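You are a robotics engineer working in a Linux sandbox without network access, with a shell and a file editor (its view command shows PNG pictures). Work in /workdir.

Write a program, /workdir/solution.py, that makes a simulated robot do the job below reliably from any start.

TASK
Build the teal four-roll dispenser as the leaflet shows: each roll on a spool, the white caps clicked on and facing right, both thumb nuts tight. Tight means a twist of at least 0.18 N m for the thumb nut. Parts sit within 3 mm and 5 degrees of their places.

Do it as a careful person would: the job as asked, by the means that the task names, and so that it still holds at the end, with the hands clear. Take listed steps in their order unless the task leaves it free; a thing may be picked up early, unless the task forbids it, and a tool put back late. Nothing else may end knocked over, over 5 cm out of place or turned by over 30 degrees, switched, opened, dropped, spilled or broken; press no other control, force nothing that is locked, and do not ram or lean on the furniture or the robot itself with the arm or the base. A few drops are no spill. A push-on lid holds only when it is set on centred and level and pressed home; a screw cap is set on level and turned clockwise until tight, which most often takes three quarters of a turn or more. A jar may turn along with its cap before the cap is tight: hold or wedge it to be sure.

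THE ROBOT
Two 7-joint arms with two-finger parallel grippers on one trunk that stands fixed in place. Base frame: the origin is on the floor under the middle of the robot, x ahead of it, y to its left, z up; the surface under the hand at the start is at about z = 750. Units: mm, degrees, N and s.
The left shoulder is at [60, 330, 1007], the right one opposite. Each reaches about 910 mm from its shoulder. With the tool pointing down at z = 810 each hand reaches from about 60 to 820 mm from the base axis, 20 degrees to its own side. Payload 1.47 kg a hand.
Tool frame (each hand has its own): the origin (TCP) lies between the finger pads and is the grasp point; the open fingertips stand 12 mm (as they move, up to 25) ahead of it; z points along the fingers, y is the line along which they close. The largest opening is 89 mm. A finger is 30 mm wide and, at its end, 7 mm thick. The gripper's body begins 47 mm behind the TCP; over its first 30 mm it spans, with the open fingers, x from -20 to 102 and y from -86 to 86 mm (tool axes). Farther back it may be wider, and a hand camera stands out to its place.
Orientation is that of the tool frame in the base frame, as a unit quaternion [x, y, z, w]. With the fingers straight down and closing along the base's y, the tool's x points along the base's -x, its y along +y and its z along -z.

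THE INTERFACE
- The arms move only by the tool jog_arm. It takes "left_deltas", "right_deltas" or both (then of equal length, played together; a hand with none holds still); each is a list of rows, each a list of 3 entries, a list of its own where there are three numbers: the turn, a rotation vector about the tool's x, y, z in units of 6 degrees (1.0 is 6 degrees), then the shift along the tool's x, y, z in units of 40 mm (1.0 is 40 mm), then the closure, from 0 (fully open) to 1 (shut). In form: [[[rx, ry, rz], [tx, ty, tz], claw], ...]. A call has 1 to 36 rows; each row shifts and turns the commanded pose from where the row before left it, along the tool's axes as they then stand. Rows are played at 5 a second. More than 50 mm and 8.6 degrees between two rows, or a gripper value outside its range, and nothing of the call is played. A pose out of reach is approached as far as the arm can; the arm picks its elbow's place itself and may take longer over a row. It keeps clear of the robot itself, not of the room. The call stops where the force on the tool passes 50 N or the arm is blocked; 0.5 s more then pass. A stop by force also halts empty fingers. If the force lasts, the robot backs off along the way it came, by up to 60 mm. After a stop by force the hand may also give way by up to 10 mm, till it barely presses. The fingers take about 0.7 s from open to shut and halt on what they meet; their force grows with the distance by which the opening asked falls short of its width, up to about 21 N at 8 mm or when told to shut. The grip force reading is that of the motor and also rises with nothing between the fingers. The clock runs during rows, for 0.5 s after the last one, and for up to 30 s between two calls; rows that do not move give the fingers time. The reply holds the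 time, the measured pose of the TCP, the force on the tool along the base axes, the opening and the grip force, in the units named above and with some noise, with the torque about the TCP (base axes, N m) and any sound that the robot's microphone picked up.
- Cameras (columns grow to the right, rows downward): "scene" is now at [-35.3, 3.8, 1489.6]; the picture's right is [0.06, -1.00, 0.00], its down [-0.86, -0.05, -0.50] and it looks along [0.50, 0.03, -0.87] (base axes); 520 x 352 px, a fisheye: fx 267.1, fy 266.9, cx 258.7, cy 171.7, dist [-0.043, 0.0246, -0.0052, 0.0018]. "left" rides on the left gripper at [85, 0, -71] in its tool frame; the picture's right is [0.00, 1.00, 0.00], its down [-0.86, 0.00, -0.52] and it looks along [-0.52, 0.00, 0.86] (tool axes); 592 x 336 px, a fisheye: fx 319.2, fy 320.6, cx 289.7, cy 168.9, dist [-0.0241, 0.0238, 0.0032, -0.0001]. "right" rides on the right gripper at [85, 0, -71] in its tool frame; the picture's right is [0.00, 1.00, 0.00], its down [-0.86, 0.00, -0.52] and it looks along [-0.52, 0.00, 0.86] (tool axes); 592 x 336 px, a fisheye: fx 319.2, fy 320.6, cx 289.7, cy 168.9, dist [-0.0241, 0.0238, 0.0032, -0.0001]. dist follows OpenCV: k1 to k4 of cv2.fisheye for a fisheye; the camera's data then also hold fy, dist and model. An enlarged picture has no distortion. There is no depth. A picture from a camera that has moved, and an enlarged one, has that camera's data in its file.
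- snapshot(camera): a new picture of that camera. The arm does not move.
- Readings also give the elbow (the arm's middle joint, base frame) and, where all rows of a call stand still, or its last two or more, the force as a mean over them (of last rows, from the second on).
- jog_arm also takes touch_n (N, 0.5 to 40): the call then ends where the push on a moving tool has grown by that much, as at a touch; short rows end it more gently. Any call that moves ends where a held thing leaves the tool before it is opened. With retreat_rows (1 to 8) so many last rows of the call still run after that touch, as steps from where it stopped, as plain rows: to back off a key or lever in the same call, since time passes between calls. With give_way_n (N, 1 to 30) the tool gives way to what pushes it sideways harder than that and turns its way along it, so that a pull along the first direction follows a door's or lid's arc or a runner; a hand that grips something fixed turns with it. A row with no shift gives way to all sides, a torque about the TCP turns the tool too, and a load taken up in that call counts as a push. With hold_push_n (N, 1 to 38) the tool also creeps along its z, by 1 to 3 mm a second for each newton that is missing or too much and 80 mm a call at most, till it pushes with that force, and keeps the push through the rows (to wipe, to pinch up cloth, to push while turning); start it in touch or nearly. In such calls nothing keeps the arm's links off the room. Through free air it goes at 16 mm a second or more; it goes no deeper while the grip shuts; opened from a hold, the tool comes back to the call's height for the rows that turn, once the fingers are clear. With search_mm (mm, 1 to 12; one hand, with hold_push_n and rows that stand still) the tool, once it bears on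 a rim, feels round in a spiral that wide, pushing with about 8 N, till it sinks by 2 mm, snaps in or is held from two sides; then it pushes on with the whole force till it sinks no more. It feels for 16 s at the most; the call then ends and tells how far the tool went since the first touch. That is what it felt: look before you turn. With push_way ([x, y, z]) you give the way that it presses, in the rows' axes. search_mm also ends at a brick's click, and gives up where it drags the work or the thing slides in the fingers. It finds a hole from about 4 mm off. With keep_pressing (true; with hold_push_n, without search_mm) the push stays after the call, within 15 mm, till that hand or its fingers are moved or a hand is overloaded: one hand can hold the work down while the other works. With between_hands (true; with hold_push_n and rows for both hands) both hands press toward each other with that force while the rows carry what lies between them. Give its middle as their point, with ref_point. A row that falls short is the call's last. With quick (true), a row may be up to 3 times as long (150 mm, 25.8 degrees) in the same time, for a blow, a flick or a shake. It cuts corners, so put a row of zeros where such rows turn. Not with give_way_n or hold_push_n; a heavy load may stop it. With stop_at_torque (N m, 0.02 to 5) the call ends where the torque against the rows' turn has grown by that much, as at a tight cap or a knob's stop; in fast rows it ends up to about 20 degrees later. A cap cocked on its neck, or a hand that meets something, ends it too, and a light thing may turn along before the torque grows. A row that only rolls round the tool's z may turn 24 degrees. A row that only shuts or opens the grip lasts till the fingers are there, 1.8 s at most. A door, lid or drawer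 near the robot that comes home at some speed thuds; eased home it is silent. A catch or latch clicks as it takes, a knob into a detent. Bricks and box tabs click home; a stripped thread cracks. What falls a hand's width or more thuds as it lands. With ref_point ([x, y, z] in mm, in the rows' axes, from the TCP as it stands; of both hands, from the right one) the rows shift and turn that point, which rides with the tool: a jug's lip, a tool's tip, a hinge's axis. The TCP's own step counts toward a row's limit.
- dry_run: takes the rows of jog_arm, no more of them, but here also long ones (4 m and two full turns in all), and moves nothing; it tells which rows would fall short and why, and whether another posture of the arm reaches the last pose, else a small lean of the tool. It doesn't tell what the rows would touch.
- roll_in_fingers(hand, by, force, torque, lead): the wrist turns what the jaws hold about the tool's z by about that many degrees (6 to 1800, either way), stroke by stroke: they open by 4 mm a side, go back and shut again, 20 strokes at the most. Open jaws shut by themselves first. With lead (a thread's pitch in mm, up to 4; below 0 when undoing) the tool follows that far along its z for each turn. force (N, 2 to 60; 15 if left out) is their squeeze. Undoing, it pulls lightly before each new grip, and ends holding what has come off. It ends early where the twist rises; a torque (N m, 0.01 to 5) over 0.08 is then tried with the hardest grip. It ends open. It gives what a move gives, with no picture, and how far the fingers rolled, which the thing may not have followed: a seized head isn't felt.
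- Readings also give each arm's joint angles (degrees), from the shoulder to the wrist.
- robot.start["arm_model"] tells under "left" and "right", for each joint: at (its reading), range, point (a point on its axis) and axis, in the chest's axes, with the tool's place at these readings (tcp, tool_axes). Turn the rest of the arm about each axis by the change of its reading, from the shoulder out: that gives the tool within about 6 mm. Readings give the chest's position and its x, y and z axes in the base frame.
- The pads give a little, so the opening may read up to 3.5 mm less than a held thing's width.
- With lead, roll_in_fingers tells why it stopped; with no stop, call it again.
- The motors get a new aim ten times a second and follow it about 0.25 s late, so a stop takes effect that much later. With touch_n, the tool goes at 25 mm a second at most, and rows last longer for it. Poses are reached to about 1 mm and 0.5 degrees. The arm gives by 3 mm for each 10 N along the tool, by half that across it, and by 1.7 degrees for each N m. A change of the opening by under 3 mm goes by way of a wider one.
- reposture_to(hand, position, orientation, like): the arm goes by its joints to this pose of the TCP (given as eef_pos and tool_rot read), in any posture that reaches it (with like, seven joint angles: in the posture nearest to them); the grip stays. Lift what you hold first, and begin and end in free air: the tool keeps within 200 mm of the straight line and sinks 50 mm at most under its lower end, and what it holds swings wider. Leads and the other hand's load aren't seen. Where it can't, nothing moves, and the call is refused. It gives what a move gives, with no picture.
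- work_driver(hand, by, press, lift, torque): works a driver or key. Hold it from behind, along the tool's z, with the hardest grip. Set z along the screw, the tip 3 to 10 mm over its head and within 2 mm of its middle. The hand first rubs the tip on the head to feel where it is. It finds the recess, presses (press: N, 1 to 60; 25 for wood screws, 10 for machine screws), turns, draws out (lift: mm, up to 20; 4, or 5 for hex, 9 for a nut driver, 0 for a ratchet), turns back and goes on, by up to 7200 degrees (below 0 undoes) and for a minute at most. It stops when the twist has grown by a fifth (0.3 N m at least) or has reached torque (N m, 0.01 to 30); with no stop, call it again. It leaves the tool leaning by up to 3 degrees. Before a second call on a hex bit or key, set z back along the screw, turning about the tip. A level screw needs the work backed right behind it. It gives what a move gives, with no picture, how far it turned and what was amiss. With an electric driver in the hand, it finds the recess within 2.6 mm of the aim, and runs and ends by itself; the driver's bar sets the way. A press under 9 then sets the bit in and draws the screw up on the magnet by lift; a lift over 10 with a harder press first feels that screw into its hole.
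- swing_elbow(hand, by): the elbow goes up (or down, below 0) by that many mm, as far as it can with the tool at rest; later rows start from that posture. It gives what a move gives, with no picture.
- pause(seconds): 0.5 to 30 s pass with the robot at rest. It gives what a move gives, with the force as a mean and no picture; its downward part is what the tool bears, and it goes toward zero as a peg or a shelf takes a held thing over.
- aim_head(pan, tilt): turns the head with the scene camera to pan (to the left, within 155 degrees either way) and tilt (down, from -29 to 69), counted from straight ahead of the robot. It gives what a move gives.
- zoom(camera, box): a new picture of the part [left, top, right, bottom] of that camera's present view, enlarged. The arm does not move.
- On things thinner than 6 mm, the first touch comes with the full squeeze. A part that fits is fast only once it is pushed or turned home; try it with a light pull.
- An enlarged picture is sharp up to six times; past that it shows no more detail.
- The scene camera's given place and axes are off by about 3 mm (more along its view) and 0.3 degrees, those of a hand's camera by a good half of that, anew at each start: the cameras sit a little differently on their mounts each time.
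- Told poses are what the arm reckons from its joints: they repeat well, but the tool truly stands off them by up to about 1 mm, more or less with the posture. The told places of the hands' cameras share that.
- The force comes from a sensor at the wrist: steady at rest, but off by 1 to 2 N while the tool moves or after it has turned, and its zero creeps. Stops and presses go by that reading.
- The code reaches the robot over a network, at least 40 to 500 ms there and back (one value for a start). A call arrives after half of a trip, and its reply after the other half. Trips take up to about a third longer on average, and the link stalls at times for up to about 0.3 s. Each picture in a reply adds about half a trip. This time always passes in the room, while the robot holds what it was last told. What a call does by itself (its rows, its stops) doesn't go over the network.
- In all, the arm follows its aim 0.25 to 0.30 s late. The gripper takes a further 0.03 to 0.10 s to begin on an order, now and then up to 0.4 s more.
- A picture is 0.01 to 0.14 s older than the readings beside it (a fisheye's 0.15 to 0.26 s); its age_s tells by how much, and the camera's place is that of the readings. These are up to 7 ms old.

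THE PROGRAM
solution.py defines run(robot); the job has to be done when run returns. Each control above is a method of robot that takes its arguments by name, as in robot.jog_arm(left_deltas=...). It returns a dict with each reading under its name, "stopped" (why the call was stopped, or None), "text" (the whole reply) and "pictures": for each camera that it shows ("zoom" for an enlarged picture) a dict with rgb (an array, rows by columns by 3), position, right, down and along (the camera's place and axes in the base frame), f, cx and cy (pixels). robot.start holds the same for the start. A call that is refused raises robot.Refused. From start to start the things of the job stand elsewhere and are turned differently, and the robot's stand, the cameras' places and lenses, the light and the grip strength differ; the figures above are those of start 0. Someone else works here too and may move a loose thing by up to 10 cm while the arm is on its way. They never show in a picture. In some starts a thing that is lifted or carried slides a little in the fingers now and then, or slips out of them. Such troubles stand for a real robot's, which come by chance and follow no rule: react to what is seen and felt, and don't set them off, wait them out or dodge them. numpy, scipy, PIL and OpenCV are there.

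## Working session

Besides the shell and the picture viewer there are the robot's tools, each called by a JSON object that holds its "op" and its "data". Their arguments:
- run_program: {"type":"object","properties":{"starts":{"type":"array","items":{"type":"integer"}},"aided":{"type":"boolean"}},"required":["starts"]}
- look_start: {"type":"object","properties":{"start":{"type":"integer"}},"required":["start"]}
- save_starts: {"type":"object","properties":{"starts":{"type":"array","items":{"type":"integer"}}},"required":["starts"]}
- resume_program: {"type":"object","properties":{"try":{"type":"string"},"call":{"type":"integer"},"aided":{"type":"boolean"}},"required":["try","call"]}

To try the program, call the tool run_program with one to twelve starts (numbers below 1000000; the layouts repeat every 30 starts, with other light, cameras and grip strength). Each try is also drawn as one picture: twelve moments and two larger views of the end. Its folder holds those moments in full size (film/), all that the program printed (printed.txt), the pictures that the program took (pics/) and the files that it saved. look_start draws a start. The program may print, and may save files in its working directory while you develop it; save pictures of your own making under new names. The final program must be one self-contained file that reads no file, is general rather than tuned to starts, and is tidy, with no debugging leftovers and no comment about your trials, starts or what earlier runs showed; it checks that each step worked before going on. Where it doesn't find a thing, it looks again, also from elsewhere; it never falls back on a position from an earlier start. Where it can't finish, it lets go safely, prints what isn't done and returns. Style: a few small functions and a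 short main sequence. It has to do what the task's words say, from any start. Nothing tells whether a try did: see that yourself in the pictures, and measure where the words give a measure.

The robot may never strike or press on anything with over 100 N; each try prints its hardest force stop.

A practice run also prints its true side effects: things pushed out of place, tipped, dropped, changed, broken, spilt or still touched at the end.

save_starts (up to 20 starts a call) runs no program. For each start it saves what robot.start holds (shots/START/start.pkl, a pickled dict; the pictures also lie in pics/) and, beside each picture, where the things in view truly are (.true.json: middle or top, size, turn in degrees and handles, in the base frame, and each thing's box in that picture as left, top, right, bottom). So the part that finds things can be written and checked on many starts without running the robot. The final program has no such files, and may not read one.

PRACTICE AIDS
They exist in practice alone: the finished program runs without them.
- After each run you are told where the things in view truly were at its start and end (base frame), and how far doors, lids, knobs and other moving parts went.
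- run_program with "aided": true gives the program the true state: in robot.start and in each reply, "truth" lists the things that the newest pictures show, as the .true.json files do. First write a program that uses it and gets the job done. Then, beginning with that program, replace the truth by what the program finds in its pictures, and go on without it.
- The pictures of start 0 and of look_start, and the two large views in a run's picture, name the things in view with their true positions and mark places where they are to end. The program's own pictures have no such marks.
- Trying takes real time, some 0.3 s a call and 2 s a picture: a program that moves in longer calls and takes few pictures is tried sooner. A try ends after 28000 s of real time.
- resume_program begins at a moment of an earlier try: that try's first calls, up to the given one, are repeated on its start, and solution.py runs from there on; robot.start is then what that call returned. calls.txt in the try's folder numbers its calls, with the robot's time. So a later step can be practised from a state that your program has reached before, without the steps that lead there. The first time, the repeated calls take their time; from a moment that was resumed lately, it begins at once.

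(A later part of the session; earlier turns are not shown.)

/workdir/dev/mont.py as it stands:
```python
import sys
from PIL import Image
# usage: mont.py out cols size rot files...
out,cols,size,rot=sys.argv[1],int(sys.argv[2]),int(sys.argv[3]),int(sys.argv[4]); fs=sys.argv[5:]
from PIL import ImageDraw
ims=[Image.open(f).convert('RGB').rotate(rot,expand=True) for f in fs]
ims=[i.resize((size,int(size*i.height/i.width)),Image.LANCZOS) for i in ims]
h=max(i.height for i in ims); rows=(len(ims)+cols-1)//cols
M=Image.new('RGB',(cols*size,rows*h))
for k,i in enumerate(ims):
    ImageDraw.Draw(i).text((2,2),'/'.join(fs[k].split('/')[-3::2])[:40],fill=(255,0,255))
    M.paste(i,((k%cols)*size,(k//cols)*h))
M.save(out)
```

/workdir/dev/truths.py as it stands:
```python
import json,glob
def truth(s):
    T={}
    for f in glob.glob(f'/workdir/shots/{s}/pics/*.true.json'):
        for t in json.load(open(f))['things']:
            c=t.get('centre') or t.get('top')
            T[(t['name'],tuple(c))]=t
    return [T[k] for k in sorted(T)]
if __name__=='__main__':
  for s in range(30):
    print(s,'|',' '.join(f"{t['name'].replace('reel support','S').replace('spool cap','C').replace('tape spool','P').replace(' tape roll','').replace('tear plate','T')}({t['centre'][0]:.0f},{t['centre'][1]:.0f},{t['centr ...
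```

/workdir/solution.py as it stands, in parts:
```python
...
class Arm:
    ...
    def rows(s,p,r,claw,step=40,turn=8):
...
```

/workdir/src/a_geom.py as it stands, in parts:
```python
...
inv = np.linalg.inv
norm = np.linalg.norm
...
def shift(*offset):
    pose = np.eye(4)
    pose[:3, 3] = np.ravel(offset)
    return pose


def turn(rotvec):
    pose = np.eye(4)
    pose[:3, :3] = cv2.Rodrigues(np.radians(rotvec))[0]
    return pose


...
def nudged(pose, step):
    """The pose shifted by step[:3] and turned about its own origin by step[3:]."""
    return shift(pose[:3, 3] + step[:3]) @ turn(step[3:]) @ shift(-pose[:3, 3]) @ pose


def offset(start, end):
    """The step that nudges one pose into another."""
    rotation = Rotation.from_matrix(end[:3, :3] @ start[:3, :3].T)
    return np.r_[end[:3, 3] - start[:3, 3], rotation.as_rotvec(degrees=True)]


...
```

```bash
cd /workdir && python3 dev/mont.py pics/m.png 2 900 0 runs/011_start0/pics/006_zoom.png runs/011_start0/pics/007_zoom.png runs/011_start28/pics/006_zoom.png runs/011_start28/pics/007_zoom.png; python3 dev/truths.py
```

```text
0 | blue(794,-39,759) cream(817,111,759) green(298,154,759) orange(708,-33,759) S(678,-122,785 y180) S(720,-122,785 y180) S(762,-122,785 y180) C(299,-162,761 t26) C(323,-97,765) C(323,-27,765) C(323,43,765) P(430,133,771) P(497,165,765 t18) P(570,133,771) P(640,133,771) T(533,59,764 y172)
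1 | blue(795,-20,759) cream(750,125,759) green(356,124,759) orange(700,11,759) S(678,-122,785 y180) S(720,-122,785 y180) S(762,-122,785 y180) C(323,-167,765) C(323,-97,765) C(323,-27,765) C(323,43,765) P(430,133,771) P(500,133,771) P(570,133,771) P(652,167,765 t17) T(535,61,764 y180)
2 | blue(791,-12,759) cream(724,94,759) green(332,145,759) orange(685,12,759) S(678,-122,785 y180) S(720,-122,785 y180) S(762,-122,785 y180) C(323,-167,765) C(323,-97,765) C(323,-27,765) C(323,43,765) P(430,133,771) P(500,133,771) P(570,133,771) P(640,133,771) T(477,73,763 y-175 t7)
3 | blue(776,46,759) cream(759,163,759) green(333,127,759) orange(682,53,759) S(678,-122,785 y180) S(720,-122,785 y180) S(762,-122,785 y180) C(323,-167,765) C(323,-97,765) C(323,-27,765) C(323,43,765) P(430,133,771) P(500,133,771) P(570,133,771) P(640,133,771) T(535,61,764 y180)
4 | blue(810,-68,759) cream(796,33,759) green(301,93,759) orange(710,10,759) S(678,-172,785 y180) S(720,-172,785 y180) S(762,-172,785 y180) C(294,-245,760 t25) C(323,-147,765) C(323,-77,765) C(323,-7,765) P(430,83,771) P(500,83,771) P(570,83,771) P(640,83,771) T(540,18,764 y179)
5 | blue(755,23,759) cream(790,143,759) green(322,142,759) orange(675,59,759) S(678,-122,785 y180) S(720,-122,785 y180) S(762,-122,785 y180) C(297,-200,760 t25) C(323,-97,765) C(323,-27,765) C(323,43,765) P(430,133,771) P(500,133,771) P(570,133,771) P(640,133,771) T(519,76,764 y179)
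6 | blue(790,7,759) cream(721,122,759) green(293,119,759) orange(697,-4,759) S(678,-122,785 y180) S(720,-122,785 y180) S(762,-122,785 y180) C(323,-167,765) C(323,-97,765) C(323,-27,765) C(323,43,765) P(430,133,771) P(500,133,771) P(570,133,771) P(640,133,771) T(497,72,764 y-177)
7 | blue(754,60,759) cream(767,148,759) green(322,118,759) orange(702,-25,759) S(678,-122,785 y180) S(720,-122,785 y180) S(762,-122,785 y180) C(323,-167,765) C(323,-97,765) C(323,-27,765) C(323,43,765) P(430,133,771) P(500,133,771) P(570,133,771) P(640,133,771) T(535,61,764 y180)
8 | blue(769,-14,759) cream(776,114,759) green(350,150,759) orange(682,24,759) S(678,-122,785 y180) S(720,-122,785 y180) S(762,-122,785 y180) C(323,-167,765) C(323,-97,765) C(323,-27,765) C(323,43,765) P(393,60,765) P(500,133,771) P(570,133,771) P(640,106,767 t20) T(535,61,764 y180)
9 | blue(782,-82,759) cream(793,9,759) green(299,88,759) orange(677,-82,759) S(678,-222,785 y180) S(720,-222,785 y180) S(762,-222,785 y180) C(300,-266,761 t27) C(323,-197,765) C(323,-127,765) C(323,-57,765) P(392,40,765 t17) P(484,77,765 t16) P(570,33,771) P(640,33,771) T(535,-39,764 y180)
10 | blue(782,17,759) cream(744,139,759) green(321,125,759) orange(687,29,759) S(678,-122,785 y180) S(720,-122,785 y180) S(762,-122,785 y180) C(323,-97,765) C(323,-27,765) C(323,43,765) C(326,-198,761 t25) P(430,133,771) P(500,133,771) P(570,133,771) P(640,133,771) T(534,72,764 y-176)
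11 | blue(796,-27,759) cream(813,73,759) green(338,83,759) orange(699,-84,759) S(678,-172,785 y180) S(720,-172,785 y180) S(762,-172,785 y180) C(312,-246,761 t27) C(323,-147,765) C(323,-77,765) C(323,-7,765) P(430,83,771) P(500,83,771) P(570,83,771) P(641,126,765 t16) T(501,21,764 y-177)
12 | blue(793,2,759) cream(789,137,759) green(327,156,759) orange(691,54,759) S(678,-122,785 y180) S(720,-122,785 y180) S(762,-122,785 y180) C(315,-208,760 t25) C(323,-97,765) C(323,-27,765) C(323,43,765) P(412,156,767 t24) P(500,133,771) P(570,133,771) P(646,165,766 t18) T(538,76,764 y-177)
13 | blue(796,-41,759) cream(752,143,759) green(331,126,759) orange(725,46,759) S(678,-122,785 y180) S(720,-122,785 y180) S(762,-122,785 y180) C(285,-195,759) C(323,-97,765) C(323,-27,765) C(323,43,765) P(430,133,771) P(500,133,771) P(570,133,771) P(640,133,771) T(540,80,764 y-180)
14 | blue(806,-87,759) cream(790,31,759) green(336,24,759) orange(697,-79,759) S(678,-222,785 y180) S(720,-222,785 y180) S(762,-222,785 y180) C(315,-296,761 t27) C(323,-197,765) C(323,-127,765) C(323,-57,765) P(426,64,766 t18) P(503,9,767 t23) P(570,33,771) P(640,33,771) T(535,-39,764 y180)
15 | blue(727,-26,759) cream(794,95,759) green(332,126,759) orange(673,65,759) S(678,-122,785 y180) S(720,-122,785 y180) S(762,-122,785 y180) C(318,-208,760 t14) C(323,-97,765) C(323,-27,765) C(323,43,765) P(430,133,771) P(500,133,771) P(570,133,771) P(649,175,765) T(531,67,764 y177)
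16 | blue(798,-75,759) cream(722,30,759) green(309,81,759) orange(715,-77,759) S(678,-172,785 y180) S(720,-172,785 y180) S(762,-172,785 y180) C(323,-217,765) C(323,-147,765) C(323,-77,765) C(323,-7,765) P(415,107,767 t23) P(500,83,771) P(570,83,771) P(640,83,771) T(518,21,764 y-179)
17 | blue(771,-11,759) cream(791,171,759) green(347,124,759) orange(693,6,759) S(678,-122,785 y180) S(720,-122,785 y180) S(762,-122,785 y180) C(323,-97,765) C(323,-27,765) C(323,43,765) C(336,-202,760 t25) P(430,133,771) P(500,133,771) P(570,177,765) P(668,107,766 t20) T(535,61,764 y180)
18 | blue(789,-71,759) cream(801,81,759) green(324,111,759) orange(699,-82,759) S(678,-172,785 y180) S(720,-172,785 y180) S(762,-172,785 y180) C(323,-253,760 t17) C(323,-147,765) C(323,-77,765) C(323,-7,765) P(430,83,771) P(500,83,771) P(570,83,771) P(640,83,771) T(535,11,764 y180)
19 | blue(769,-5,759) cream(775,93,759) green(354,144,759) orange(679,25,759) S(678,-122,785 y180) S(720,-122,785 y180) S(762,-122,785 y180) C(317,-200,760 t25) C(323,-97,765) C(323,-27,765) C(323,43,765) P(430,133,771) P(500,133,771) P(570,133,771) P(640,133,771) T(535,61,764 y180)
20 | blue(771,-22,759) cream(795,107,759) green(334,115,759) orange(679,47,759) S(678,-122,785 y180) S(720,-122,785 y180) S(762,-122,785 y180) C(323,-167,765) C(323,-97,765) C(323,-27,765) C(323,43,765) P(428,174,765) P(500,133,771) P(570,133,771) P(640,133,771) T(537,68,764 y179)
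21 | blue(780,22,759) cream(768,146,759) green(332,131,759) orange(687,51,759) S(678,-122,785 y180) S(720,-122,785 y180) S(762,-122,785 y180) C(323,-167,765) C(323,-97,765) C(323,-27,765) C(323,43,765) P(430,133,771) P(500,133,771) P(570,133,771) P(640,133,771) T(535,69,764 y176)
22 | blue(796,75,759) cream(695,72,759) green(303,136,759) orange(691,-28,759) S(678,-122,785 y180) S(720,-122,785 y180) S(762,-122,785 y180) C(295,-179,760 t25) C(323,-97,765) C(323,-27,765) C(323,43,765) P(387,100,765) P(500,133,771) P(570,133,771) P(646,157,767 t22) T(535,61,764 y180)
23 | blue(796,-15,759) cream(772,105,759) green(316,138,759) orange(685,-15,759) S(678,-122,785 y180) S(720,-122,785 y180) S(762,-122,785 y180) C(323,-167,765) C(323,-97,765) C(323,-27,765) C(323,43,765) P(430,133,771) P(500,133,771) P(570,133,771) P(640,133,771) T(516,75,764 y-178)
24 | blue(766,-10,759) cream(786,83,759) green(340,143,759) orange(685,40,759) S(678,-122,785 y180) S(720,-122,785 y180) S(762,-122,785 y180) C(323,-167,765) C(323,-97,765) C(323,-27,765) C(323,43,765) P(430,133,771) P(500,133,771) P(559,176,765 t16) P(640,133,771) T(531,58,764 y178)
25 | blue(778,-33,759) cream(770,70,759) green(323,145,759) orange(665,53,759) S(678,-122,785 y180) S(720,-122,785 y180) S(762,-122,785 y180) C(300,-123,761 t27) C(323,-27,765) C(323,43,765) C(331,-238,759) P(412,161,766 t19) P(500,133,771) P(570,133,771) P(640,133,771) T(494,66,764 y-175)
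26 | blue(795,-115,759) cream(742,51,759) green(330,44,759) orange(700,-47,759) S(678,-222,785 y180) S(720,-222,785 y180) S(762,-222,785 y180) C(323,-267,765) C(323,-197,765) C(323,-127,765) C(323,-57,765) P(430,33,771) P(500,33,771) P(570,33,771) P(652,79,765) T(536,-36,764 y-175)
27 | blue(804,-35,759) cream(750,114,759) green(335,134,759) orange(693,-29,759) S(678,-122,785 y180) S(720,-122,785 y180) S(762,-122,785 y180) C(323,-167,765) C(323,-97,765) C(323,-27,765) C(323,43,765) P(430,133,771) P(500,133,771) P(570,133,771) P(640,133,771) T(533,61,764 y-175)
28 | blue(788,-4,759) cream(783,114,759) green(300,149,759) orange(702,-24,759) S(678,-122,785 y180) S(720,-122,785 y180) S(762,-122,785 y180) C(290,-189,760 t15) C(323,-97,765) C(323,-27,765) C(323,43,765) P(430,133,771) P(497,157,767 t22) P(570,133,771) P(640,133,771) T(460,53,762 y-179 t6)
29 | blue(794,4,759) cream(746,146,759) green(274,127,759) orange(705,55,759) S(678,-122,785 y180) S(720,-122,785 y180) S(762,-122,785 y180) C(323,-167,765) C(323,-97,765) C(323,-27,765) C(371,69,759) P(438,161,766 t19) P(500,133,771) P(570,133,771) P(640,133,771) T(516,78,764 y179)
```

View /workdir/pics/m.png

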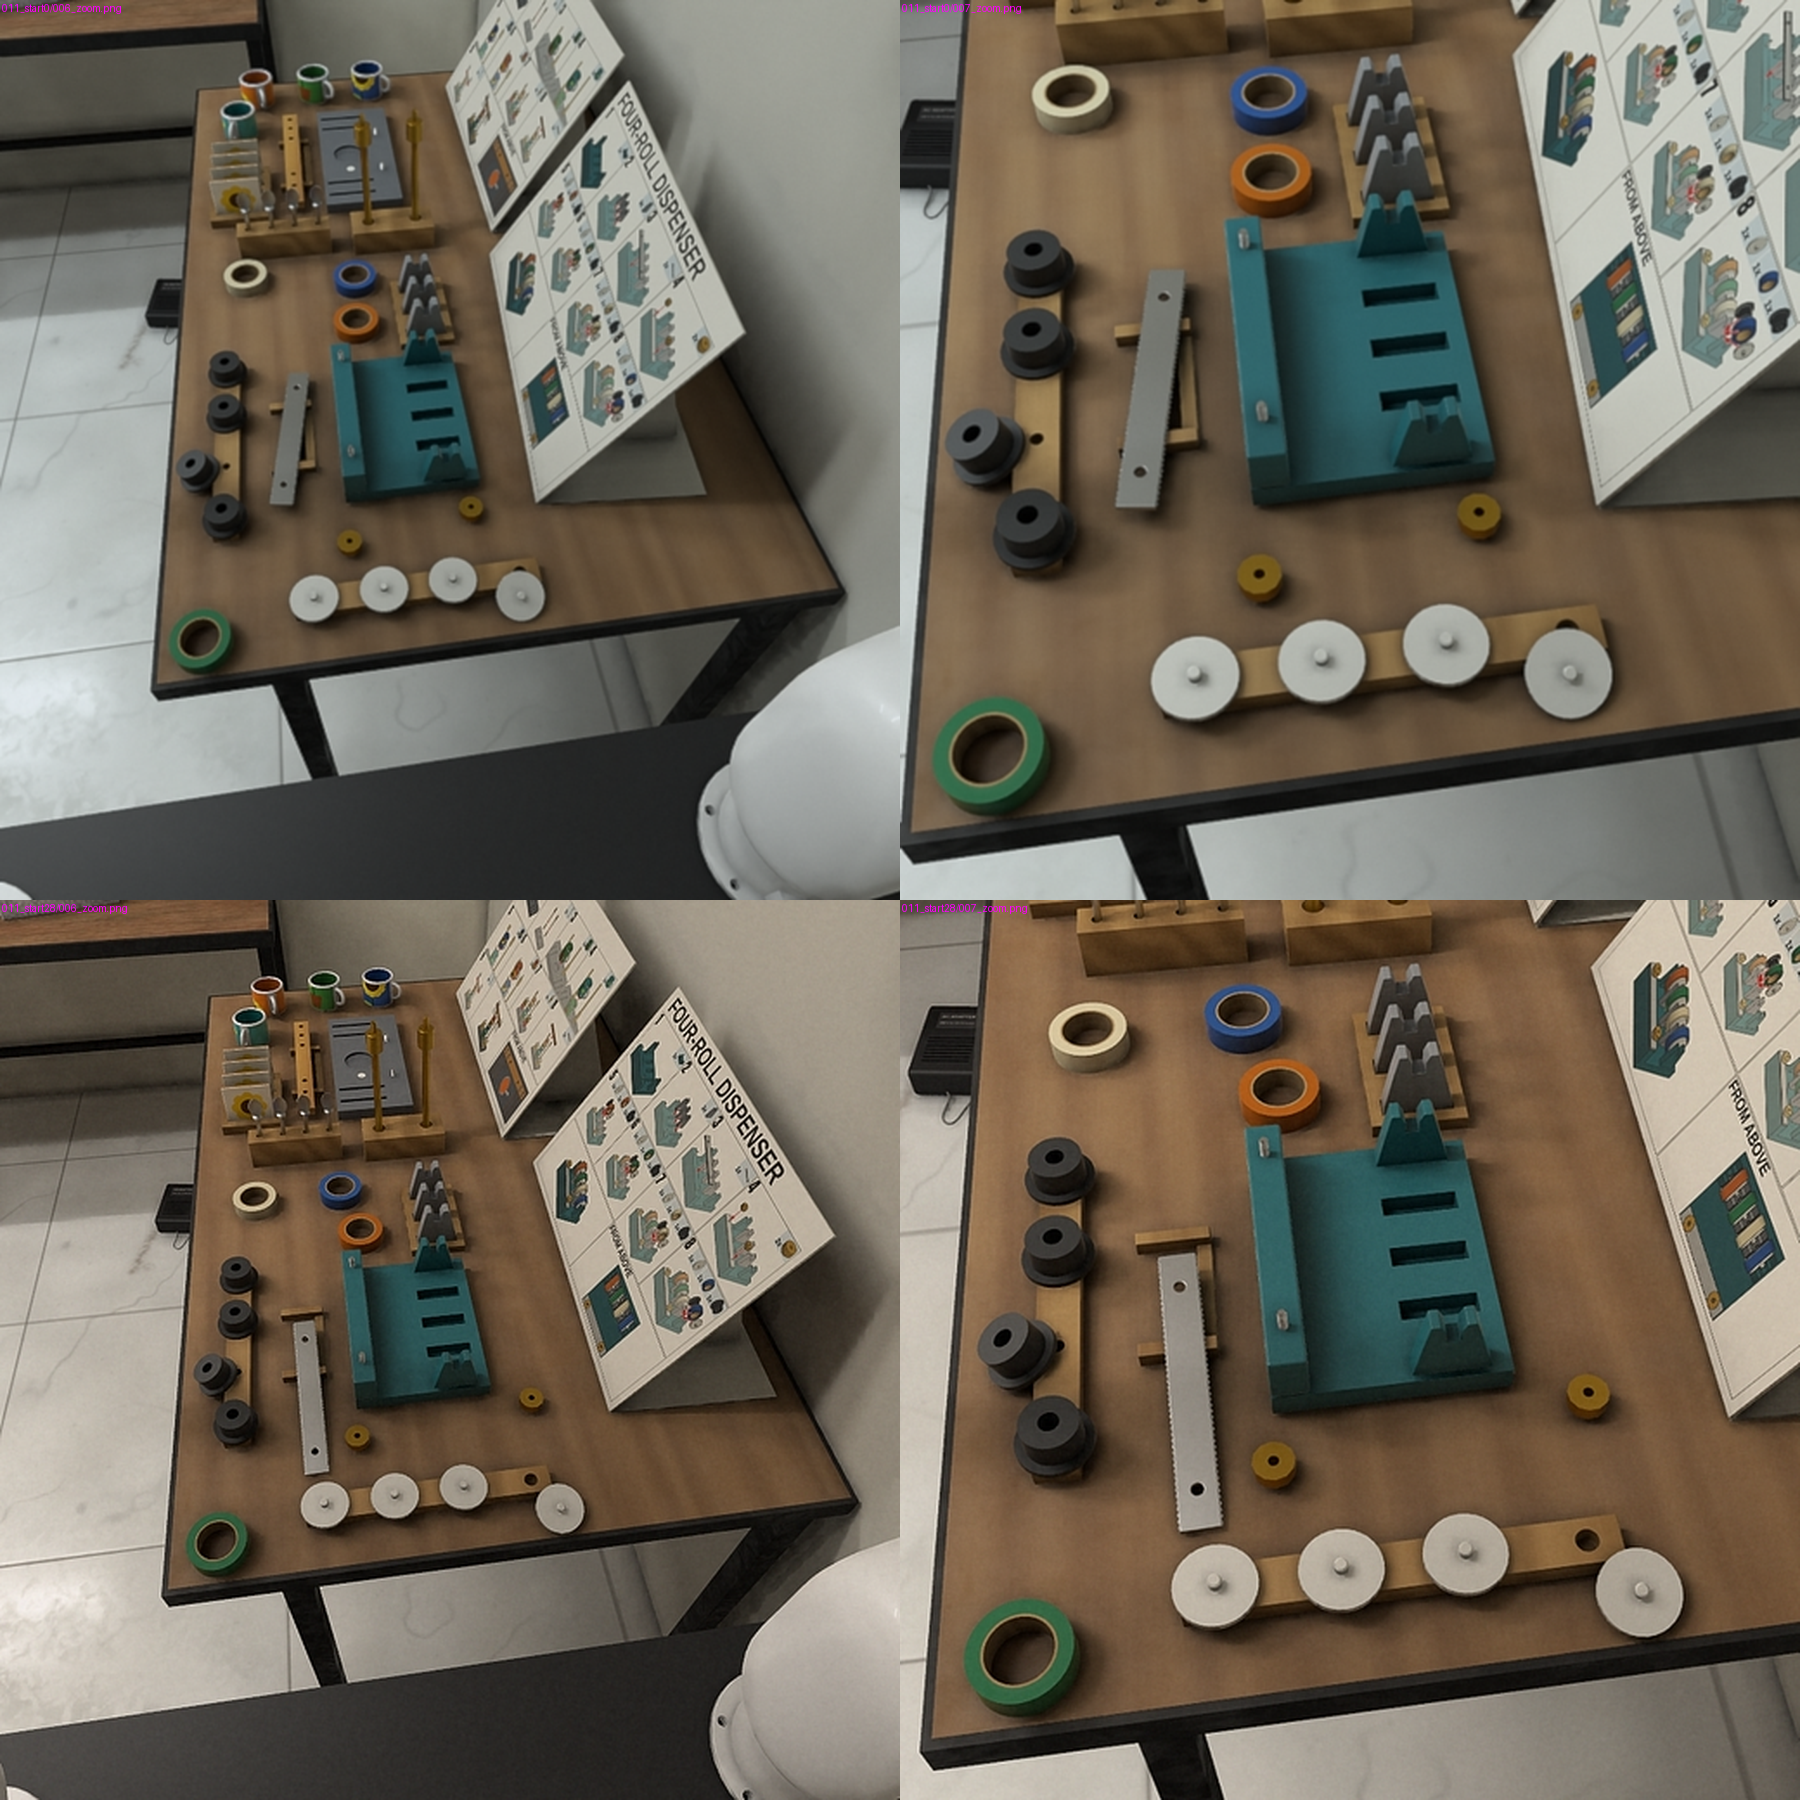

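```bash
cd /workdir && cat dev/meas2.py | head -40; cat dev/grip.py; cat runs/011_start0/calls.txt | cut -c1-200
```

```text
from meas import *
R='/workdir/runs/008_start0/pics/%03d_zoom.png'
def spool(p,x,y): return [disc(24,p['sz0'],p['sz1'],x,y),disc(p['hub'],p['sz1'],p['sz2'],x,y)],[disc(p['bore'],p['sz2']-10,p['sz2'],x,y)]
def cap(p,x,y): return [disc(p['cr'],p['cz0'],p['cz1'],x,y),disc(p['stub'],p['cz1'],p['cz2'],x,y)],[]
def roll(p,x,y): return [disc(p['ro'],750,p['rz'],x,y)],[disc(p['ri'],750,p['rz'],x,y)]
def nut(p,x,y): return [disc(p['nr'],p['nz0'],p['nz1'],x,y),disc(p['nc'],750,p['nz0'],x,y)],[disc(p['nh'],750,p['nz1'],x,y)]
def build(p):
    B=[base(p)]+[spool(p,p['sx0']+i*70,p['sy0']) for i in (0,2,3)]+[cap(p,p['cx0'],p['cy0']-i*70) for i in range(3)]
    B+=[roll(p,p['ox'],p['oy']),roll(p,p['gx'],p['gy']),nut(p,p['n1x'],p['n1y']),nut(p,p['n2x'],p['n2y'])]
    x=p['sx0']+105; B+=[([box((x-p['rl'],x+p['rl']),(p['sy0']-p['rw'],p['sy0']+p['rw']),(750,p['sz0']))],[disc(p['rh'],754,p['sz0'],p['sx0']+70,p['sy0'])])]
    y=p['cy0']-105; B+=[([box((p['cx0']-p['cw'],p['cx0']+p['cw']),(y-p['cl'],y+p['cl']),(750,p['cz0']))],[disc(p['ch'],754,p['cz0'],p['cx0'],y-105)])]
    q={**p,'hw':p['Hw'],'ht':p['Ht'],'nd':p['Nd']}
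    for i in (-1,0,1):
        a,b=horn(q,p['ux']+42*i,p['uy'],754,p['uz'],p['T']); B.append(([a],b))
    B+=[([box((p['ux']-p['ul'],p['ux']+p['ul']),(p['uy']-p['uw'],p['uy']+p['uw']),(750,p['uh']))],[box((p['ux']+42*i-p['pt'],p['ux']+42*i+p['pt']),(p['uy']-p['pw'],p['uy']+p['pw']),(754,p['uh'])) for i in (-1,0,1)])]
    M=shift(p['px'],p['py'],0)@turn([0,0,p['pa']])
    B+=[([apply(M,box((-p['pl'],p['pl']),(-p['pb'],p['pb']),(762,p['pz'])))],[apply(M,disc(p['ph'],762,p['pz'],s*p['phx'])) for s in (-1,1)])]
    B+=[([box((p['x']+s*p['b0'],p['x']+s*p['b1']),(p['by0'],p['by1']),(750,762)) for s in (-1,1)]+[box((p['x']-p['b0'],p['x']+p['b0']),(p['by0'],p['by2']),(750,p['bz']))],[])]
    return B
P={**BP,**dict(x=535.5,y=-108.7,yf=110.6,yr=88.7,zd=770,zr=805.5,zs=820,sy=99.8,nd=16,fd=8,sz0=762,sz1=766,sz2=785.4,hub=18.5,bore=6.4,cr=24,cz0=765,cz1=769,cz2=775,stub=4,ro=29,rz=769,ri=19,nr=12.8,nz0=755,nz1=765,nc=7,nh=3.3,sx0=430.5,sy0=133,cx0=323.5,cy0=43,ox=708.5,oy=-33,gx=298.5,gy=154,n1x=404.5,n1y=-132,n2x=384,n2y=3,rl=125,rw=14,rh=4.6,cw=14,cl=125,ch=6.6,ux=720.5,uy=-122,uz=816,T=7,Hw=25,Ht=14,Nd=16,hh=48,ul=60,uw=35,uh=760,pt=7.6,pw=25.6,px=533.5,py=59,pa=172,pl=95,pb=12,pz=766,ph=3.7,phx=70,b0=41,b1=50,by0=35,by1=84,by2=41,bz=756)}
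ns=(3,6,8,11,20,29,15,18,23,27,31,34)
k,ims=solve(build,P,[V(R%n) for n in ns],np.array([-1.1,1.8,2.5,-.05,.11,.17,0]),sigs=(2,2,1.5,1,1,.7,.7,.5,.4,.4),fixed=('pitch','hx'))
for j,nm in ((0,'m'),(6,'m2')): Image.fromarray(np.vstack([np.hstack(ims[j:j+3]),np.hstack(ims[j+3:j+6])])).resize((1998,1332),Image.LANCZOS).save(f'/workdir/pics/{nm}.png')
from meas import *
import glob
F=sorted(glob.glob('../runs/010_start6/pics/*zoom.png'))
out=[]
q0=[-0.001, 0.979, -0.003, -0.203]
for f,q,ax,off in ((F[0],q0,1,12),(F[1],q0,1,12),(F[2],q0,1,12),(F[3],[-0.692, 0.693, 0.142, -0.145],0,15)):
    v=V(f); T=shift(404.9,29.3,1212.3); T[:3,:3]=Rotation.from_quat(q).as_matrix()
    a,z=np.meshgrid(np.arange(-100,120,.25),np.arange(-140,40,.25))
    P=np.zeros(a.shape+(3,)); P[...,ax]=a; P[...,2]=z; P[...,1-ax]=off
    u=v.proj(apply(T,P.reshape(-1,3))).reshape(a.shape+(2,)).astype(np.float32)
    im=cv2.remap((255*(v.rgb/255.)**.6).astype(np.uint8),u,None,cv2.INTER_CUBIC)
    for g in range(-100,120,10): cv2.line(im,((g+100)*4,0),((g+100)*4,720),(255,0,0),1); cv2.putText(im,str(g),((g+100)*4,715),0,.35,(255,255,0))
    for g in range(-140,40,10): cv2.line(im,(0,(g+140)*4),(880,(g+140)*4),(255,0,0),1); cv2.putText(im,str(g),(0,(g+140)*4),0,.35,(255,255,0))
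    out.append(im)
Image.fromarray(np.vstack([np.hstack(out[:2]),np.hstack(out[2:])])).save('../pics/m.png')
1 3.8 s reposture_to
2 7.6 s reposture_to
3 8.9 s aim_head
4 9.1 s snapshot
5 9.3 s zoom
6 9.5 s zoom
7 12.7 s jog_arm
8 13.6 s jog_arm
9 13.7 s zoom
```

```bash
cd /workdir && cat > dev/lib1.py <<'EOF'
np.set_printoptions(precision=1,suppress=True,linewidth=170)
I4=np.eye(4)
def down(az): return turn([0,0,az])@turn([180,0,0])
def fk(m,q):
    T=shift(0,0,1007)
    for a,p,d in zip(m['axis'],m['point'],np.subtract(q,m['at'])): T=T@shift(p)@turn(np.array(a)*d)@shift(-np.array(p))
    E=shift(m['tcp']); E[:3,:3]=Rotation.from_matrix(np.array(m['tool_axes']).T).as_matrix(); return T@E
class Arm:
    def __init__(s,robot,side): s.robot,s.side=robot,side; s.read(robot.start); s.w=89
    def read(s,r):
        s.r=r; s.pose=shift(r[s.side+'_eef_pos']); s.pose[:3,:3]=Rotation.from_quat(r[s.side+'_tool_rot']).as_matrix(); return r
    def say(s,tag,goal=None):
        r=s.r; g=lambda k:np.array(r[s.side+'_'+k])
        print(tag,r['time'],s.pose[:3,3],'' if goal is None else offset(goal,s.pose),'F',g('force'),'T',g('torque').tolist(),'w',g('grip_width'),r['stopped'] or '',*[l for l in r['text'].split('\n') if not l.startswith(('left_','right_','time','chest','head','hardest'))])
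    def go(s,*goals,w=None,step=40,rest=0,tag=None,**kw):
        if w is not None: s.w=w
        c=float(1-s.w/89); rows=[]; p=s.pose
        for g in goals:
            d=offset(p,g); n=int(np.ceil(max(norm(d[:3])/step,norm(d[3:])/8,.1))); p0=p
            for k in range(1,n+1):
                q=nudged(p0,d*k/n); l=offset(I4,inv(p)@q); p=q; rows.append([(l[3:]/6).tolist(),(l[:3]/40).tolist(),c])
        rows+=[[[0,0,0],[0,0,0],c]]*rest
        for i in range(0,len(rows),36):
            if s.read(s.robot.jog_arm(**{s.side+'_deltas':rows[i:i+36]},**kw))['stopped']: tag=tag or 'STOP'; break
        if tag: s.say(tag,goals[-1] if goals else None)
    def rep(s,T,like): s.read(s.robot.reposture_to(hand=s.side,position=T[:3,3].tolist(),orientation=Rotation.from_matrix(T[:3,:3]).as_quat().tolist(),like=like))
    def park(s): q=[12,0,0,55,0,80,0] if s.side=='right' else [0,-10,0,110,0,80,0]; s.rep(fk(s.robot.start['arm_model'][s.side],q),q)
    def zoom(s,box=[170,190,410,336]): return s.robot.zoom(camera=s.side,box=box)
def szoom(robot,pt,rad):
    c=robot.snapshot(camera='scene')['pictures']['scene']
    d=(np.array(pt)-c['position'])@np.array([c['right'],c['down'],c['along']]).T
    r=np.hypot(*d[:2]); uv=d[:2]/r*np.arctan2(r,d[2])*c['f']+[c['cx'],c['cy']]; h=rad*c['f']/norm(d)
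    return robot.zoom(camera='scene',box=[int(x) for x in (*(uv-h),*(uv+h))])
def up(h): return shift(0,0,h)
EOF
cat > dev/x.sh <<'EOF'
cd /workdir; cat src/a_geom.py dev/lib1.py - > solution.py
EOF
sh dev/x.sh <<'EOF'
def run(robot):
    L,R=Arm(robot,'left'),Arm(robot,'right'); R.park(); L.park(); robot.aim_head(pan=-8,tilt=50)
    R.rep(shift(678,-122,920)@down(90),[20,30,0,120,0,80,90]); print(R.r['right_joint angles'],R.r['right_elbow'])
    for xs,xd,err in ((678,492,(0,0)),(720,535,(1.5,0))):
        G=shift(xs,-122,811)@down(90); P=shift(xd+err[0],-109+err[1],813)@down(90)
        R.go(up(80)@G,w=28,tag='over'); R.go(up(40)@G,rest=2,tag='pre'); R.zoom()
        R.go(G,touch_n=6,tag='at'); R.go(w=0,rest=3,tag='shut'); R.zoom()
        R.go(up(15)@G,step=6,tag='lift'); R.go(up(85)@G,up(83)@P,up(22)@P,rest=2,tag='hover'); R.go(up(18)@P,rest=2,tag='hover'); R.zoom()
        R.go(up(-3)@P,touch_n=5,step=2,tag='touch'); R.zoom()
        R.go(rest=10,hold_push_n=15,search_mm=4,tag='search'); R.go(rest=8,hold_push_n=30,tag='push'); R.zoom()
        R.go(up(3)@R.pose,touch_n=4,step=1,tag='pull')
        R.go(w=28,rest=2,tag='open'); R.go(up(85)@P); R.zoom()
    print(R.r['right_joint angles'],R.r['right_elbow'])
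EOF
```

```text
(no output)
```

{"op": "run_program", "data": {"starts": [0], "aided": true}}

```text
start 0: the program ran to its end; ended at 60 s after 42 calls; force stops 0; side effects: none; picture: runs/012_start0/film.png
truly, at the start (base frame, mm): reel support middle [762.0, -122.0, 785.0], turned 180.0 degrees; reel support middle [720.0, -122.0, 785.0], turned 180.0 degrees; reel support middle [678.0, -122.0, 785.0], turned 180.0 degrees; tape spool middle [640.0, 133.0, 771.0], turned 180.0 degrees; orange tape roll middle [708.0, -33.0, 759.0], turned 180.0 degrees; tape spool middle [570.0, 133.0, 771.0], turned -180.0 degrees; green tape roll middle [298.0, 154.0, 759.0], turned -84.0 degrees; tape spool middle [497.0, 165.0, 765.0], turned 69.0 degrees; cream tape roll middle [817.0, 111.0, 759.0], turned -124.0 degrees; tape spool middle [430.0, 133.0, 771.0], turned -180.0 degrees; blue tape roll middle [794.0, -39.0, 759.0], turned -103.0 degrees; tear plate middle [533.0, 59.0, 764.0], turned 172.0 degrees; spool cap middle [323.0, 43.0, 765.0], turned -180.0 degrees; spool cap middle [323.0, -27.0, 765.0], turned 180.0 degrees; spool cap middle [323.0, -97.0, 765.0], turned 180.0 degrees; spool cap middle [299.0, -162.0, 761.0], turned -174.0 degrees
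truly, at the end (base frame, mm): reel support middle [762.0, -122.0, 785.0], turned 180.0 degrees; reel support middle [576.0, -47.0, 794.0], turned 90.0 degrees; reel support middle [578.0, -119.0, 786.0], turned 179.0 degrees; tape spool middle [640.0, 133.0, 771.0], turned 180.0 degrees; orange tape roll middle [708.0, -33.0, 759.0], turned 180.0 degrees; tape spool middle [570.0, 133.0, 771.0], turned -180.0 degrees; green tape roll middle [298.0, 154.0, 759.0], turned -84.0 degrees; tape spool middle [497.0, 165.0, 765.0], turned 69.0 degrees; cream tape roll middle [817.0, 111.0, 759.0], turned -124.0 degrees; tape spool middle [430.0, 133.0, 771.0], turned -180.0 degrees; blue tape roll middle [794.0, -39.0, 759.0], turned -103.0 degrees; tear plate middle [533.0, 59.0, 764.0], turned 172.0 degrees; spool cap middle [323.0, 43.0, 765.0], turned -180.0 degrees; spool cap middle [323.0, -27.0, 765.0], turned 180.0 degrees; spool cap middle [323.0, -97.0, 765.0], turned 180.0 degrees; spool cap middle [299.0, -162.0, 761.0], turned -174.0 degrees
] F [ 0.2 -0.1 -0.2] T [0.03, 0.04, 0.0] w 14.0 stopped in row 5 (right hand): the arm was blocked (forearm on something outside); the commanded pose is now the measured one right joints allow a turn about the tool's z of: [230.0, -140.0] the right forearm leant on something, up to 59 N stops so far: 10 stopped in row 5 (right hand): the arm was blocked (forearm on something outside); the commanded pose is now the measured one
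search 53.9 [579.8 -89.9 864.7]  F [0.3 0.1 0. ] T [-0.01, 0.04, 0.01] w 14.0 stopped in row 10 (right hand): the arm was blocked (forearm on something outside); the commanded pose is now the measured one right joints allow a turn about the tool's z of: [230.0, -140.0] the right tool went since the first touch: [-0.3, 1.4, 0.5] the right forearm leant on something, up to 57 N stops so far: 11 stopped in row 10 (right hand): the arm was blocked (forearm on something outside); the commanded pose is now the measured one
push 56.1 [581.1 -84.2 853.4]  F [-0.2  1.4 22. ] T [0.04, 0.12, -0.01] w 14.0  right joints allow a turn about the tool's z of: [230.0, -140.0] the right forearm leant on something, up to 23 N stops so far: 11
pull 57.5 [579.9 -82.6 853.8] [-1.2  1.6 -2.6  0.1  0.1  0.2] F [-0.2  0.   1. ] T [0.0, 0.01, 0.0] w 14.0 stopped in row 2 (right hand): the force on the tool changed by as much as was asked; the commanded pose now lies on the row's line, as far along as the tool got right joints allow a turn about the tool's z of: [230.0, -140.0] the right forearm leant on something, up to 19 N stops so far: 11 stopped in row 2 (right hand): the force on the tool changed by as much as was asked; the commanded pose now lies on the row's line, as far along as the tool got
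open 58.8 [579.4 -82.3 853.4]  F [0.2 0.1 0.1] T [-0.02, 0.04, 0.0] w 28.1  right joints allow a turn about the tool's z of: [230.0, -140.0] the right forearm leant on something, up to 12 N stops so far: 11
STOP 59.7 [576.6 -80.2 855.6] [ 40.1  28.8 -42.4   1.8  -1.6   2.7] F [0.3 0.1 0.4] T [-0.02, 0.03, 0.01] w 28.1 stopped in row 2 (right hand): the arm was blocked (forearm on something outside); the commanded pose is now the measured one right joints allow a turn about the tool's z of: [230.0, -140.0] the right forearm leant on something, up to 41 N stops so far: 12 stopped in row 2 (right hand): the arm was blocked (forearm on something outside); the commanded pose is now the measured one
[-31.8, 63.1, 81.7, 98.5, -64.7, 76.4, -30.5] [312.0, -426.1, 1133.1]
```

```bash
cd /workdir && cut -c1-260 runs/012_start0/printed.txt | head -14; python3 -c "
import pickle
d=pickle.load(open('shots/0/start.pkl','rb'))
for s in ('left','right'):
  for k,v in d['arm_model'][s].items(): print(s,k,v)
"
```

```text
[-14.9, 63.4, 81.3, 63.6, -66.8, 96.9, -38.2] [330.0, -348.1, 1131.1]
over 13.9 [ 678.5 -122.   891. ] [0.5 0.  0.  0.2 0.  0.2] F [-0.2  0.6 -0.5] T [-0.09, -0.03, 0.01] w 27.7  right joints allow a turn about the tool's z of: [230.0, -130.0] stops so far: 1
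pre 15.4 [ 678.8 -123.5  854.6] [ 0.8 -1.5  3.6 -0.  -0.3  0. ] F [-0.5  0.1 -0.1] T [-0.01, -0.08, 0.01] w 27.7  right joints allow a turn about the tool's z of: [230.0, -130.0] the right forearm leant on something, up to 23 N stops so far: 1
at 18.0 [ 676.1 -120.8  807.1] [-1.9  1.2 -3.9 -0.4  0.1  0. ] F [ 0.1  0.2 -0.4] T [-0.03, 0.01, -0.01] w 27.7  right joints allow a turn about the tool's z of: [220.0, -130.0] the right forearm leant on something, up to 24 N stops so far: 1
shut 19.5 [ 677.1 -121.2  807.2]  F [ 2.8  0.4 -0.3] T [-0.08, -0.11, 0.0] w 14.0  right joints allow a turn about the tool's z of: [220.0, -130.0] stops so far: 1
lift 21.2 [ 677.  -121.2  826.3] [-1.   0.8  0.3  0.2  0.2 -0.1] F [ 0.   0.1 -0.6] T [-0.03, -0.01, -0.02] w 14.0  right joints allow a turn about the tool's z of: [250.0, -130.0] stops so far: 1
hover 23.0 [ 590.6 -113.   896.7] [98.6 -4.  61.7  0.2  0.2  0.1] F [-0.7 -0.3 -1. ] T [0.02, -0.1, -0.02] w 14.0 stopped in row 6 (right hand): the arm was blocked (forearm on something outside); the commanded pose is now the measured one right joints allow a
hover 24.0 [ 582.8 -104.7  895.5] [90.8  4.3 64.5  0.7  0.1  0.8] F [ 0.5  0.  -0.7] T [-0.02, 0.05, 0.0] w 14.0 stopped in row 2 (right hand): the arm was blocked (forearm on something outside); the commanded pose is now the measured one right joints allow a 
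touch 25.8 [577.2 -98.9 892.2] [85.2 10.1 82.2  0.7 -0.1  1.5] F [-0.2  0.4 -0.2] T [-0.06, -0.01, 0.0] w 14.0 stopped in row 5 (right hand): the arm was blocked (forearm on something outside); the commanded pose is now the measured one right joints allow a tu
search 28.7 [576.4 -92.  870.6]  F [-0.1 -0.1  0. ] T [0.02, -0.02, 0.0] w 14.0 stopped in row 10 (right hand): the arm was blocked (forearm on something outside); the commanded pose is now the measured one right joints allow a turn about the tool's z of: [230
push 30.9 [574.9 -85.4 836.8]  F [ 0.  -0.2 -0.3] T [0.03, 0.01, -0.01] w 14.0 stopped in row 8 (right hand): the arm was blocked (forearm on something outside); the commanded pose is now the measured one right joints allow a turn about the tool's z of: [230.0
pull 32.4 [574.4 -84.8 839. ] [-0.5  0.6 -0.8  0.1  0.1  0. ] F [ 0.1  0.3 -0.4] T [-0.04, 0.01, 0.0] w 14.0  right joints allow a turn about the tool's z of: [230.0, -140.0] the right forearm leant on something, up to 21 N stops so far: 6
open 33.7 [574.4 -84.4 839.5]  F [-0.1  0.2 -0.1] T [-0.02, -0.02, 0.0] w 28.4  right joints allow a turn about the tool's z of: [230.0, -140.0] the right forearm leant on something, up to 15 N stops so far: 6
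STOP 35.4 [567.7 -67.5 842.3] [ 75.7  41.5 -55.7   0.9  -1.1   3.1] F [0.2 0.  0. ] T [-0.01, 0.01, 0.0] w 28.1 stopped in row 2 (right hand): the arm was blocked (forearm on something outside); the commanded pose is now the measured one right joints allow a t
left at [36.07, -12.16, -10.03, 120.47, -2.24, 71.56, -152.94]
left range [[-175.0, 175.0], [-116.0, 118.0], [-175.0, 175.0], [-3.0, 181.0], [-175.0, 175.0], [-95.0, 178.0], [-175.0, 175.0]]
left point [[60.0, 330.0, 0.0], [60.0, 330.0, 0.0], [10.1, 366.3, 286.4], [56.3, 344.0, 297.3], [369.1, 188.2, 262.3], [369.1, 188.2, 262.3], [436.8, 153.8, 165.2]]
left axis [[0.0, 0.0, -1.0], [0.5887, 0.8083, 0.0], [0.1703, -0.124, -0.9776], [0.4422, 0.8962, -0.0367], [-0.8454, 0.4301, 0.3168], [0.4535, 0.8912, 0.0003], [0.0004, -0.0006, 1.0]]
left slides [False, False, False, False, False, False, False]
left tcp [436.7, 153.9, 15.4]
left tool_axes [[-1.0, -0.0015, 0.0004], [-0.0015, 1.0, 0.0006], [-0.0004, 0.0006, -1.0]]
right at [30.74, -25.88, -0.72, 120.14, -0.36, 85.72, -149.88]
right range [[-175.0, 175.0], [-116.0, 118.0], [-175.0, 175.0], [-3.0, 181.0], [-175.0, 175.0], [-95.0, 178.0], [-175.0, 175.0]]
right point [[60.0, -330.0, 0.0], [60.0, -330.0, 0.0], [-49.9, -395.4, 263.6], [-9.0, -371.8, 286.5], [291.6, -197.9, 338.4], [291.6, -197.9, 338.4], [357.4, -159.8, 241.4]]
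right axis [[0.0, 0.0, 1.0], [-0.5112, 0.8595, 0.0], [-0.3751, -0.2231, 0.8997], [-0.5015, 0.8652, 0.0055], [0.8626, 0.5005, -0.0743], [-0.5019, 0.8649, -0.0008], [0.0007, -0.0005, -1.0]]
right slides [False, False, False, False, False, False, False]
right tcp [357.5, -159.8, 91.6]
right tool_axes [[-1.0, 0.0, -0.0007], [0.0, 1.0, -0.0005], [0.0007, -0.0005, -1.0]]
```

View /workdir/runs/012_start0/film.png

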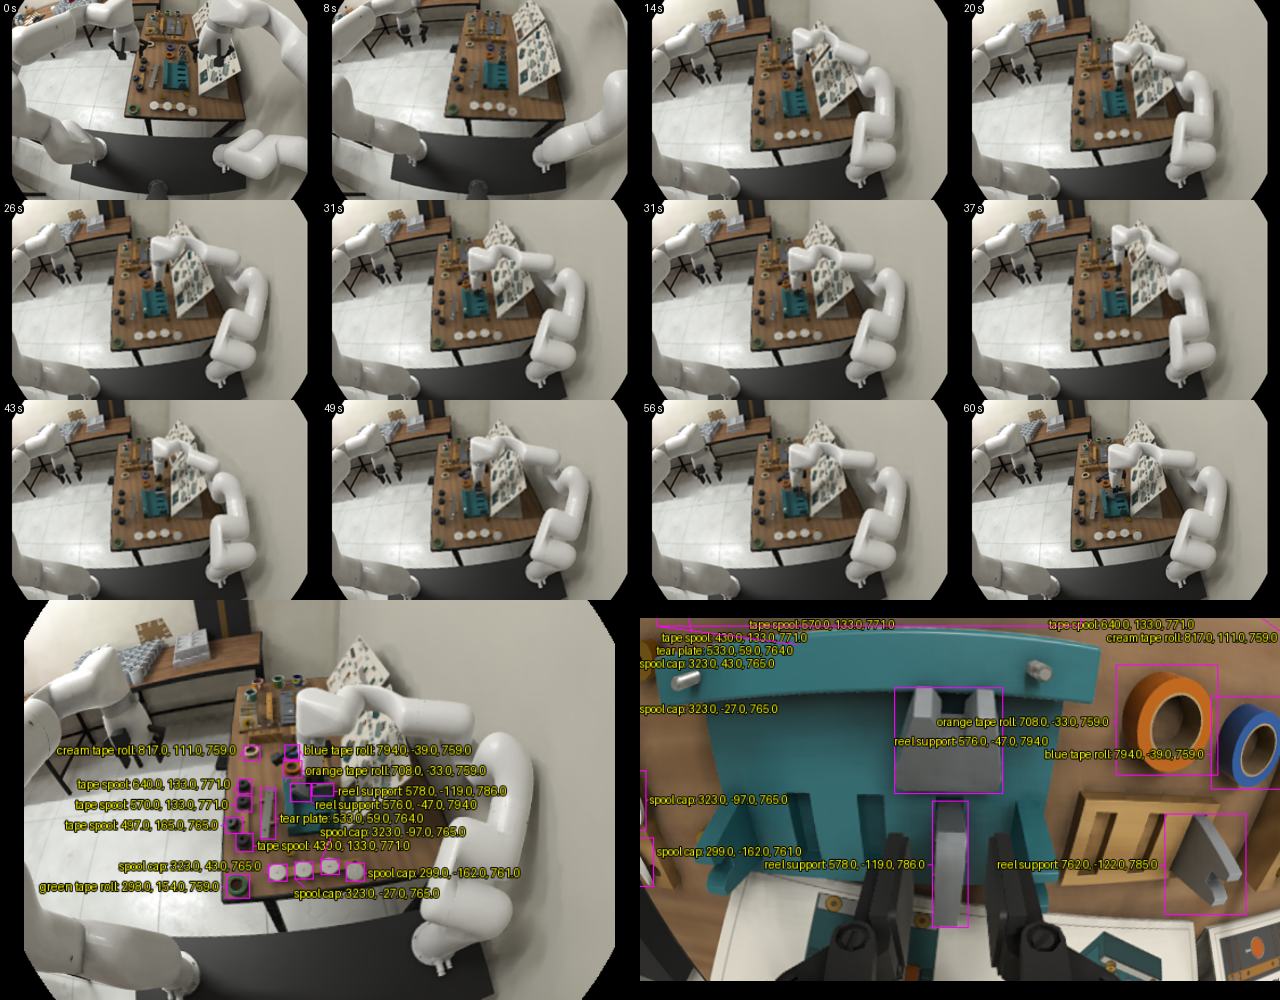

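```bash
cd /workdir && cat >> dev/lib1.py <<'EOF'
def ik(m,T,j3=0):
    from scipy.optimize import least_squares
    best=None
    for j7 in (-100,0,100):
        f=lambda v:np.insert(v,2,j3); lo,hi=np.delete(np.array(m['range']),2,0).T
        r=least_squares(lambda v:offset(fk(m,f(v)),T)*[1,1,1,4,4,4],[25,20,70,0,80,j7],bounds=(lo,hi))
        if best is None or r.cost<best.cost: best=r
    print('ik',f(best.x),round(best.cost,2)); return f(best.x).tolist()
def say(s,tag,goal=None):
    r=s.r; g=lambda k:np.array(r[s.side+'_'+k])
    print(tag,s.pose[:3,3],'' if goal is None else offset(goal,s.pose),'F',g('force'),'T',g('torque').tolist(),'w',g('grip_width'),'J3',g('joint angles')[2],*[l.split(';')[0][:110] for l in r['text'].split('\n') if not l.startswith(('left_','right_','time','chest','head','hardest','stops so')) and 'joints allow' not in l])
Arm.say=say
Arm.to=lambda s,T,j3=0: s.rep(T,ik(s.robot.start['arm_model'][s.side],T,j3))
EOF
sh dev/x.sh <<'EOF'
def run(robot):
    L,R=Arm(robot,'left'),Arm(robot,'right'); R.park(); L.park(); robot.aim_head(pan=-8,tilt=50)
    R.to(shift(678,-122,920)@down(90),-20); R.say('to')
    for xs,xd,err in ((678,492,(0,0)),(720,535,(1.5,0))):
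        G=shift(xs,-122,811)@down(90); P=shift(xd+err[0],-109+err[1],813)@down(90)
        R.go(up(80)@G,w=28); R.go(up(40)@G,rest=2,tag='pre'); R.zoom()
        R.go(G,touch_n=6,tag='at'); R.go(w=0,rest=3,tag='shut'); R.zoom()
        R.go(up(15)@G,step=6,tag='lift'); R.go(up(85)@G,up(83)@P,up(22)@P,rest=2,tag='hover'); R.go(up(18)@P,rest=2,tag='hover'); R.zoom()
        R.go(up(-3)@P,touch_n=5,step=2,tag='touch'); R.zoom()
        R.go(rest=10,hold_push_n=15,search_mm=4,tag='search'); R.go(rest=8,hold_push_n=30,tag='push'); R.zoom()
        R.go(up(3)@R.pose,touch_n=4,step=1,tag='pull')
        R.go(w=28,rest=2,tag='open'); R.go(up(85)@P); R.zoom()
    print(R.r['right_joint angles'],R.r['right_elbow'])
EOF
```

```text
(no output)
```

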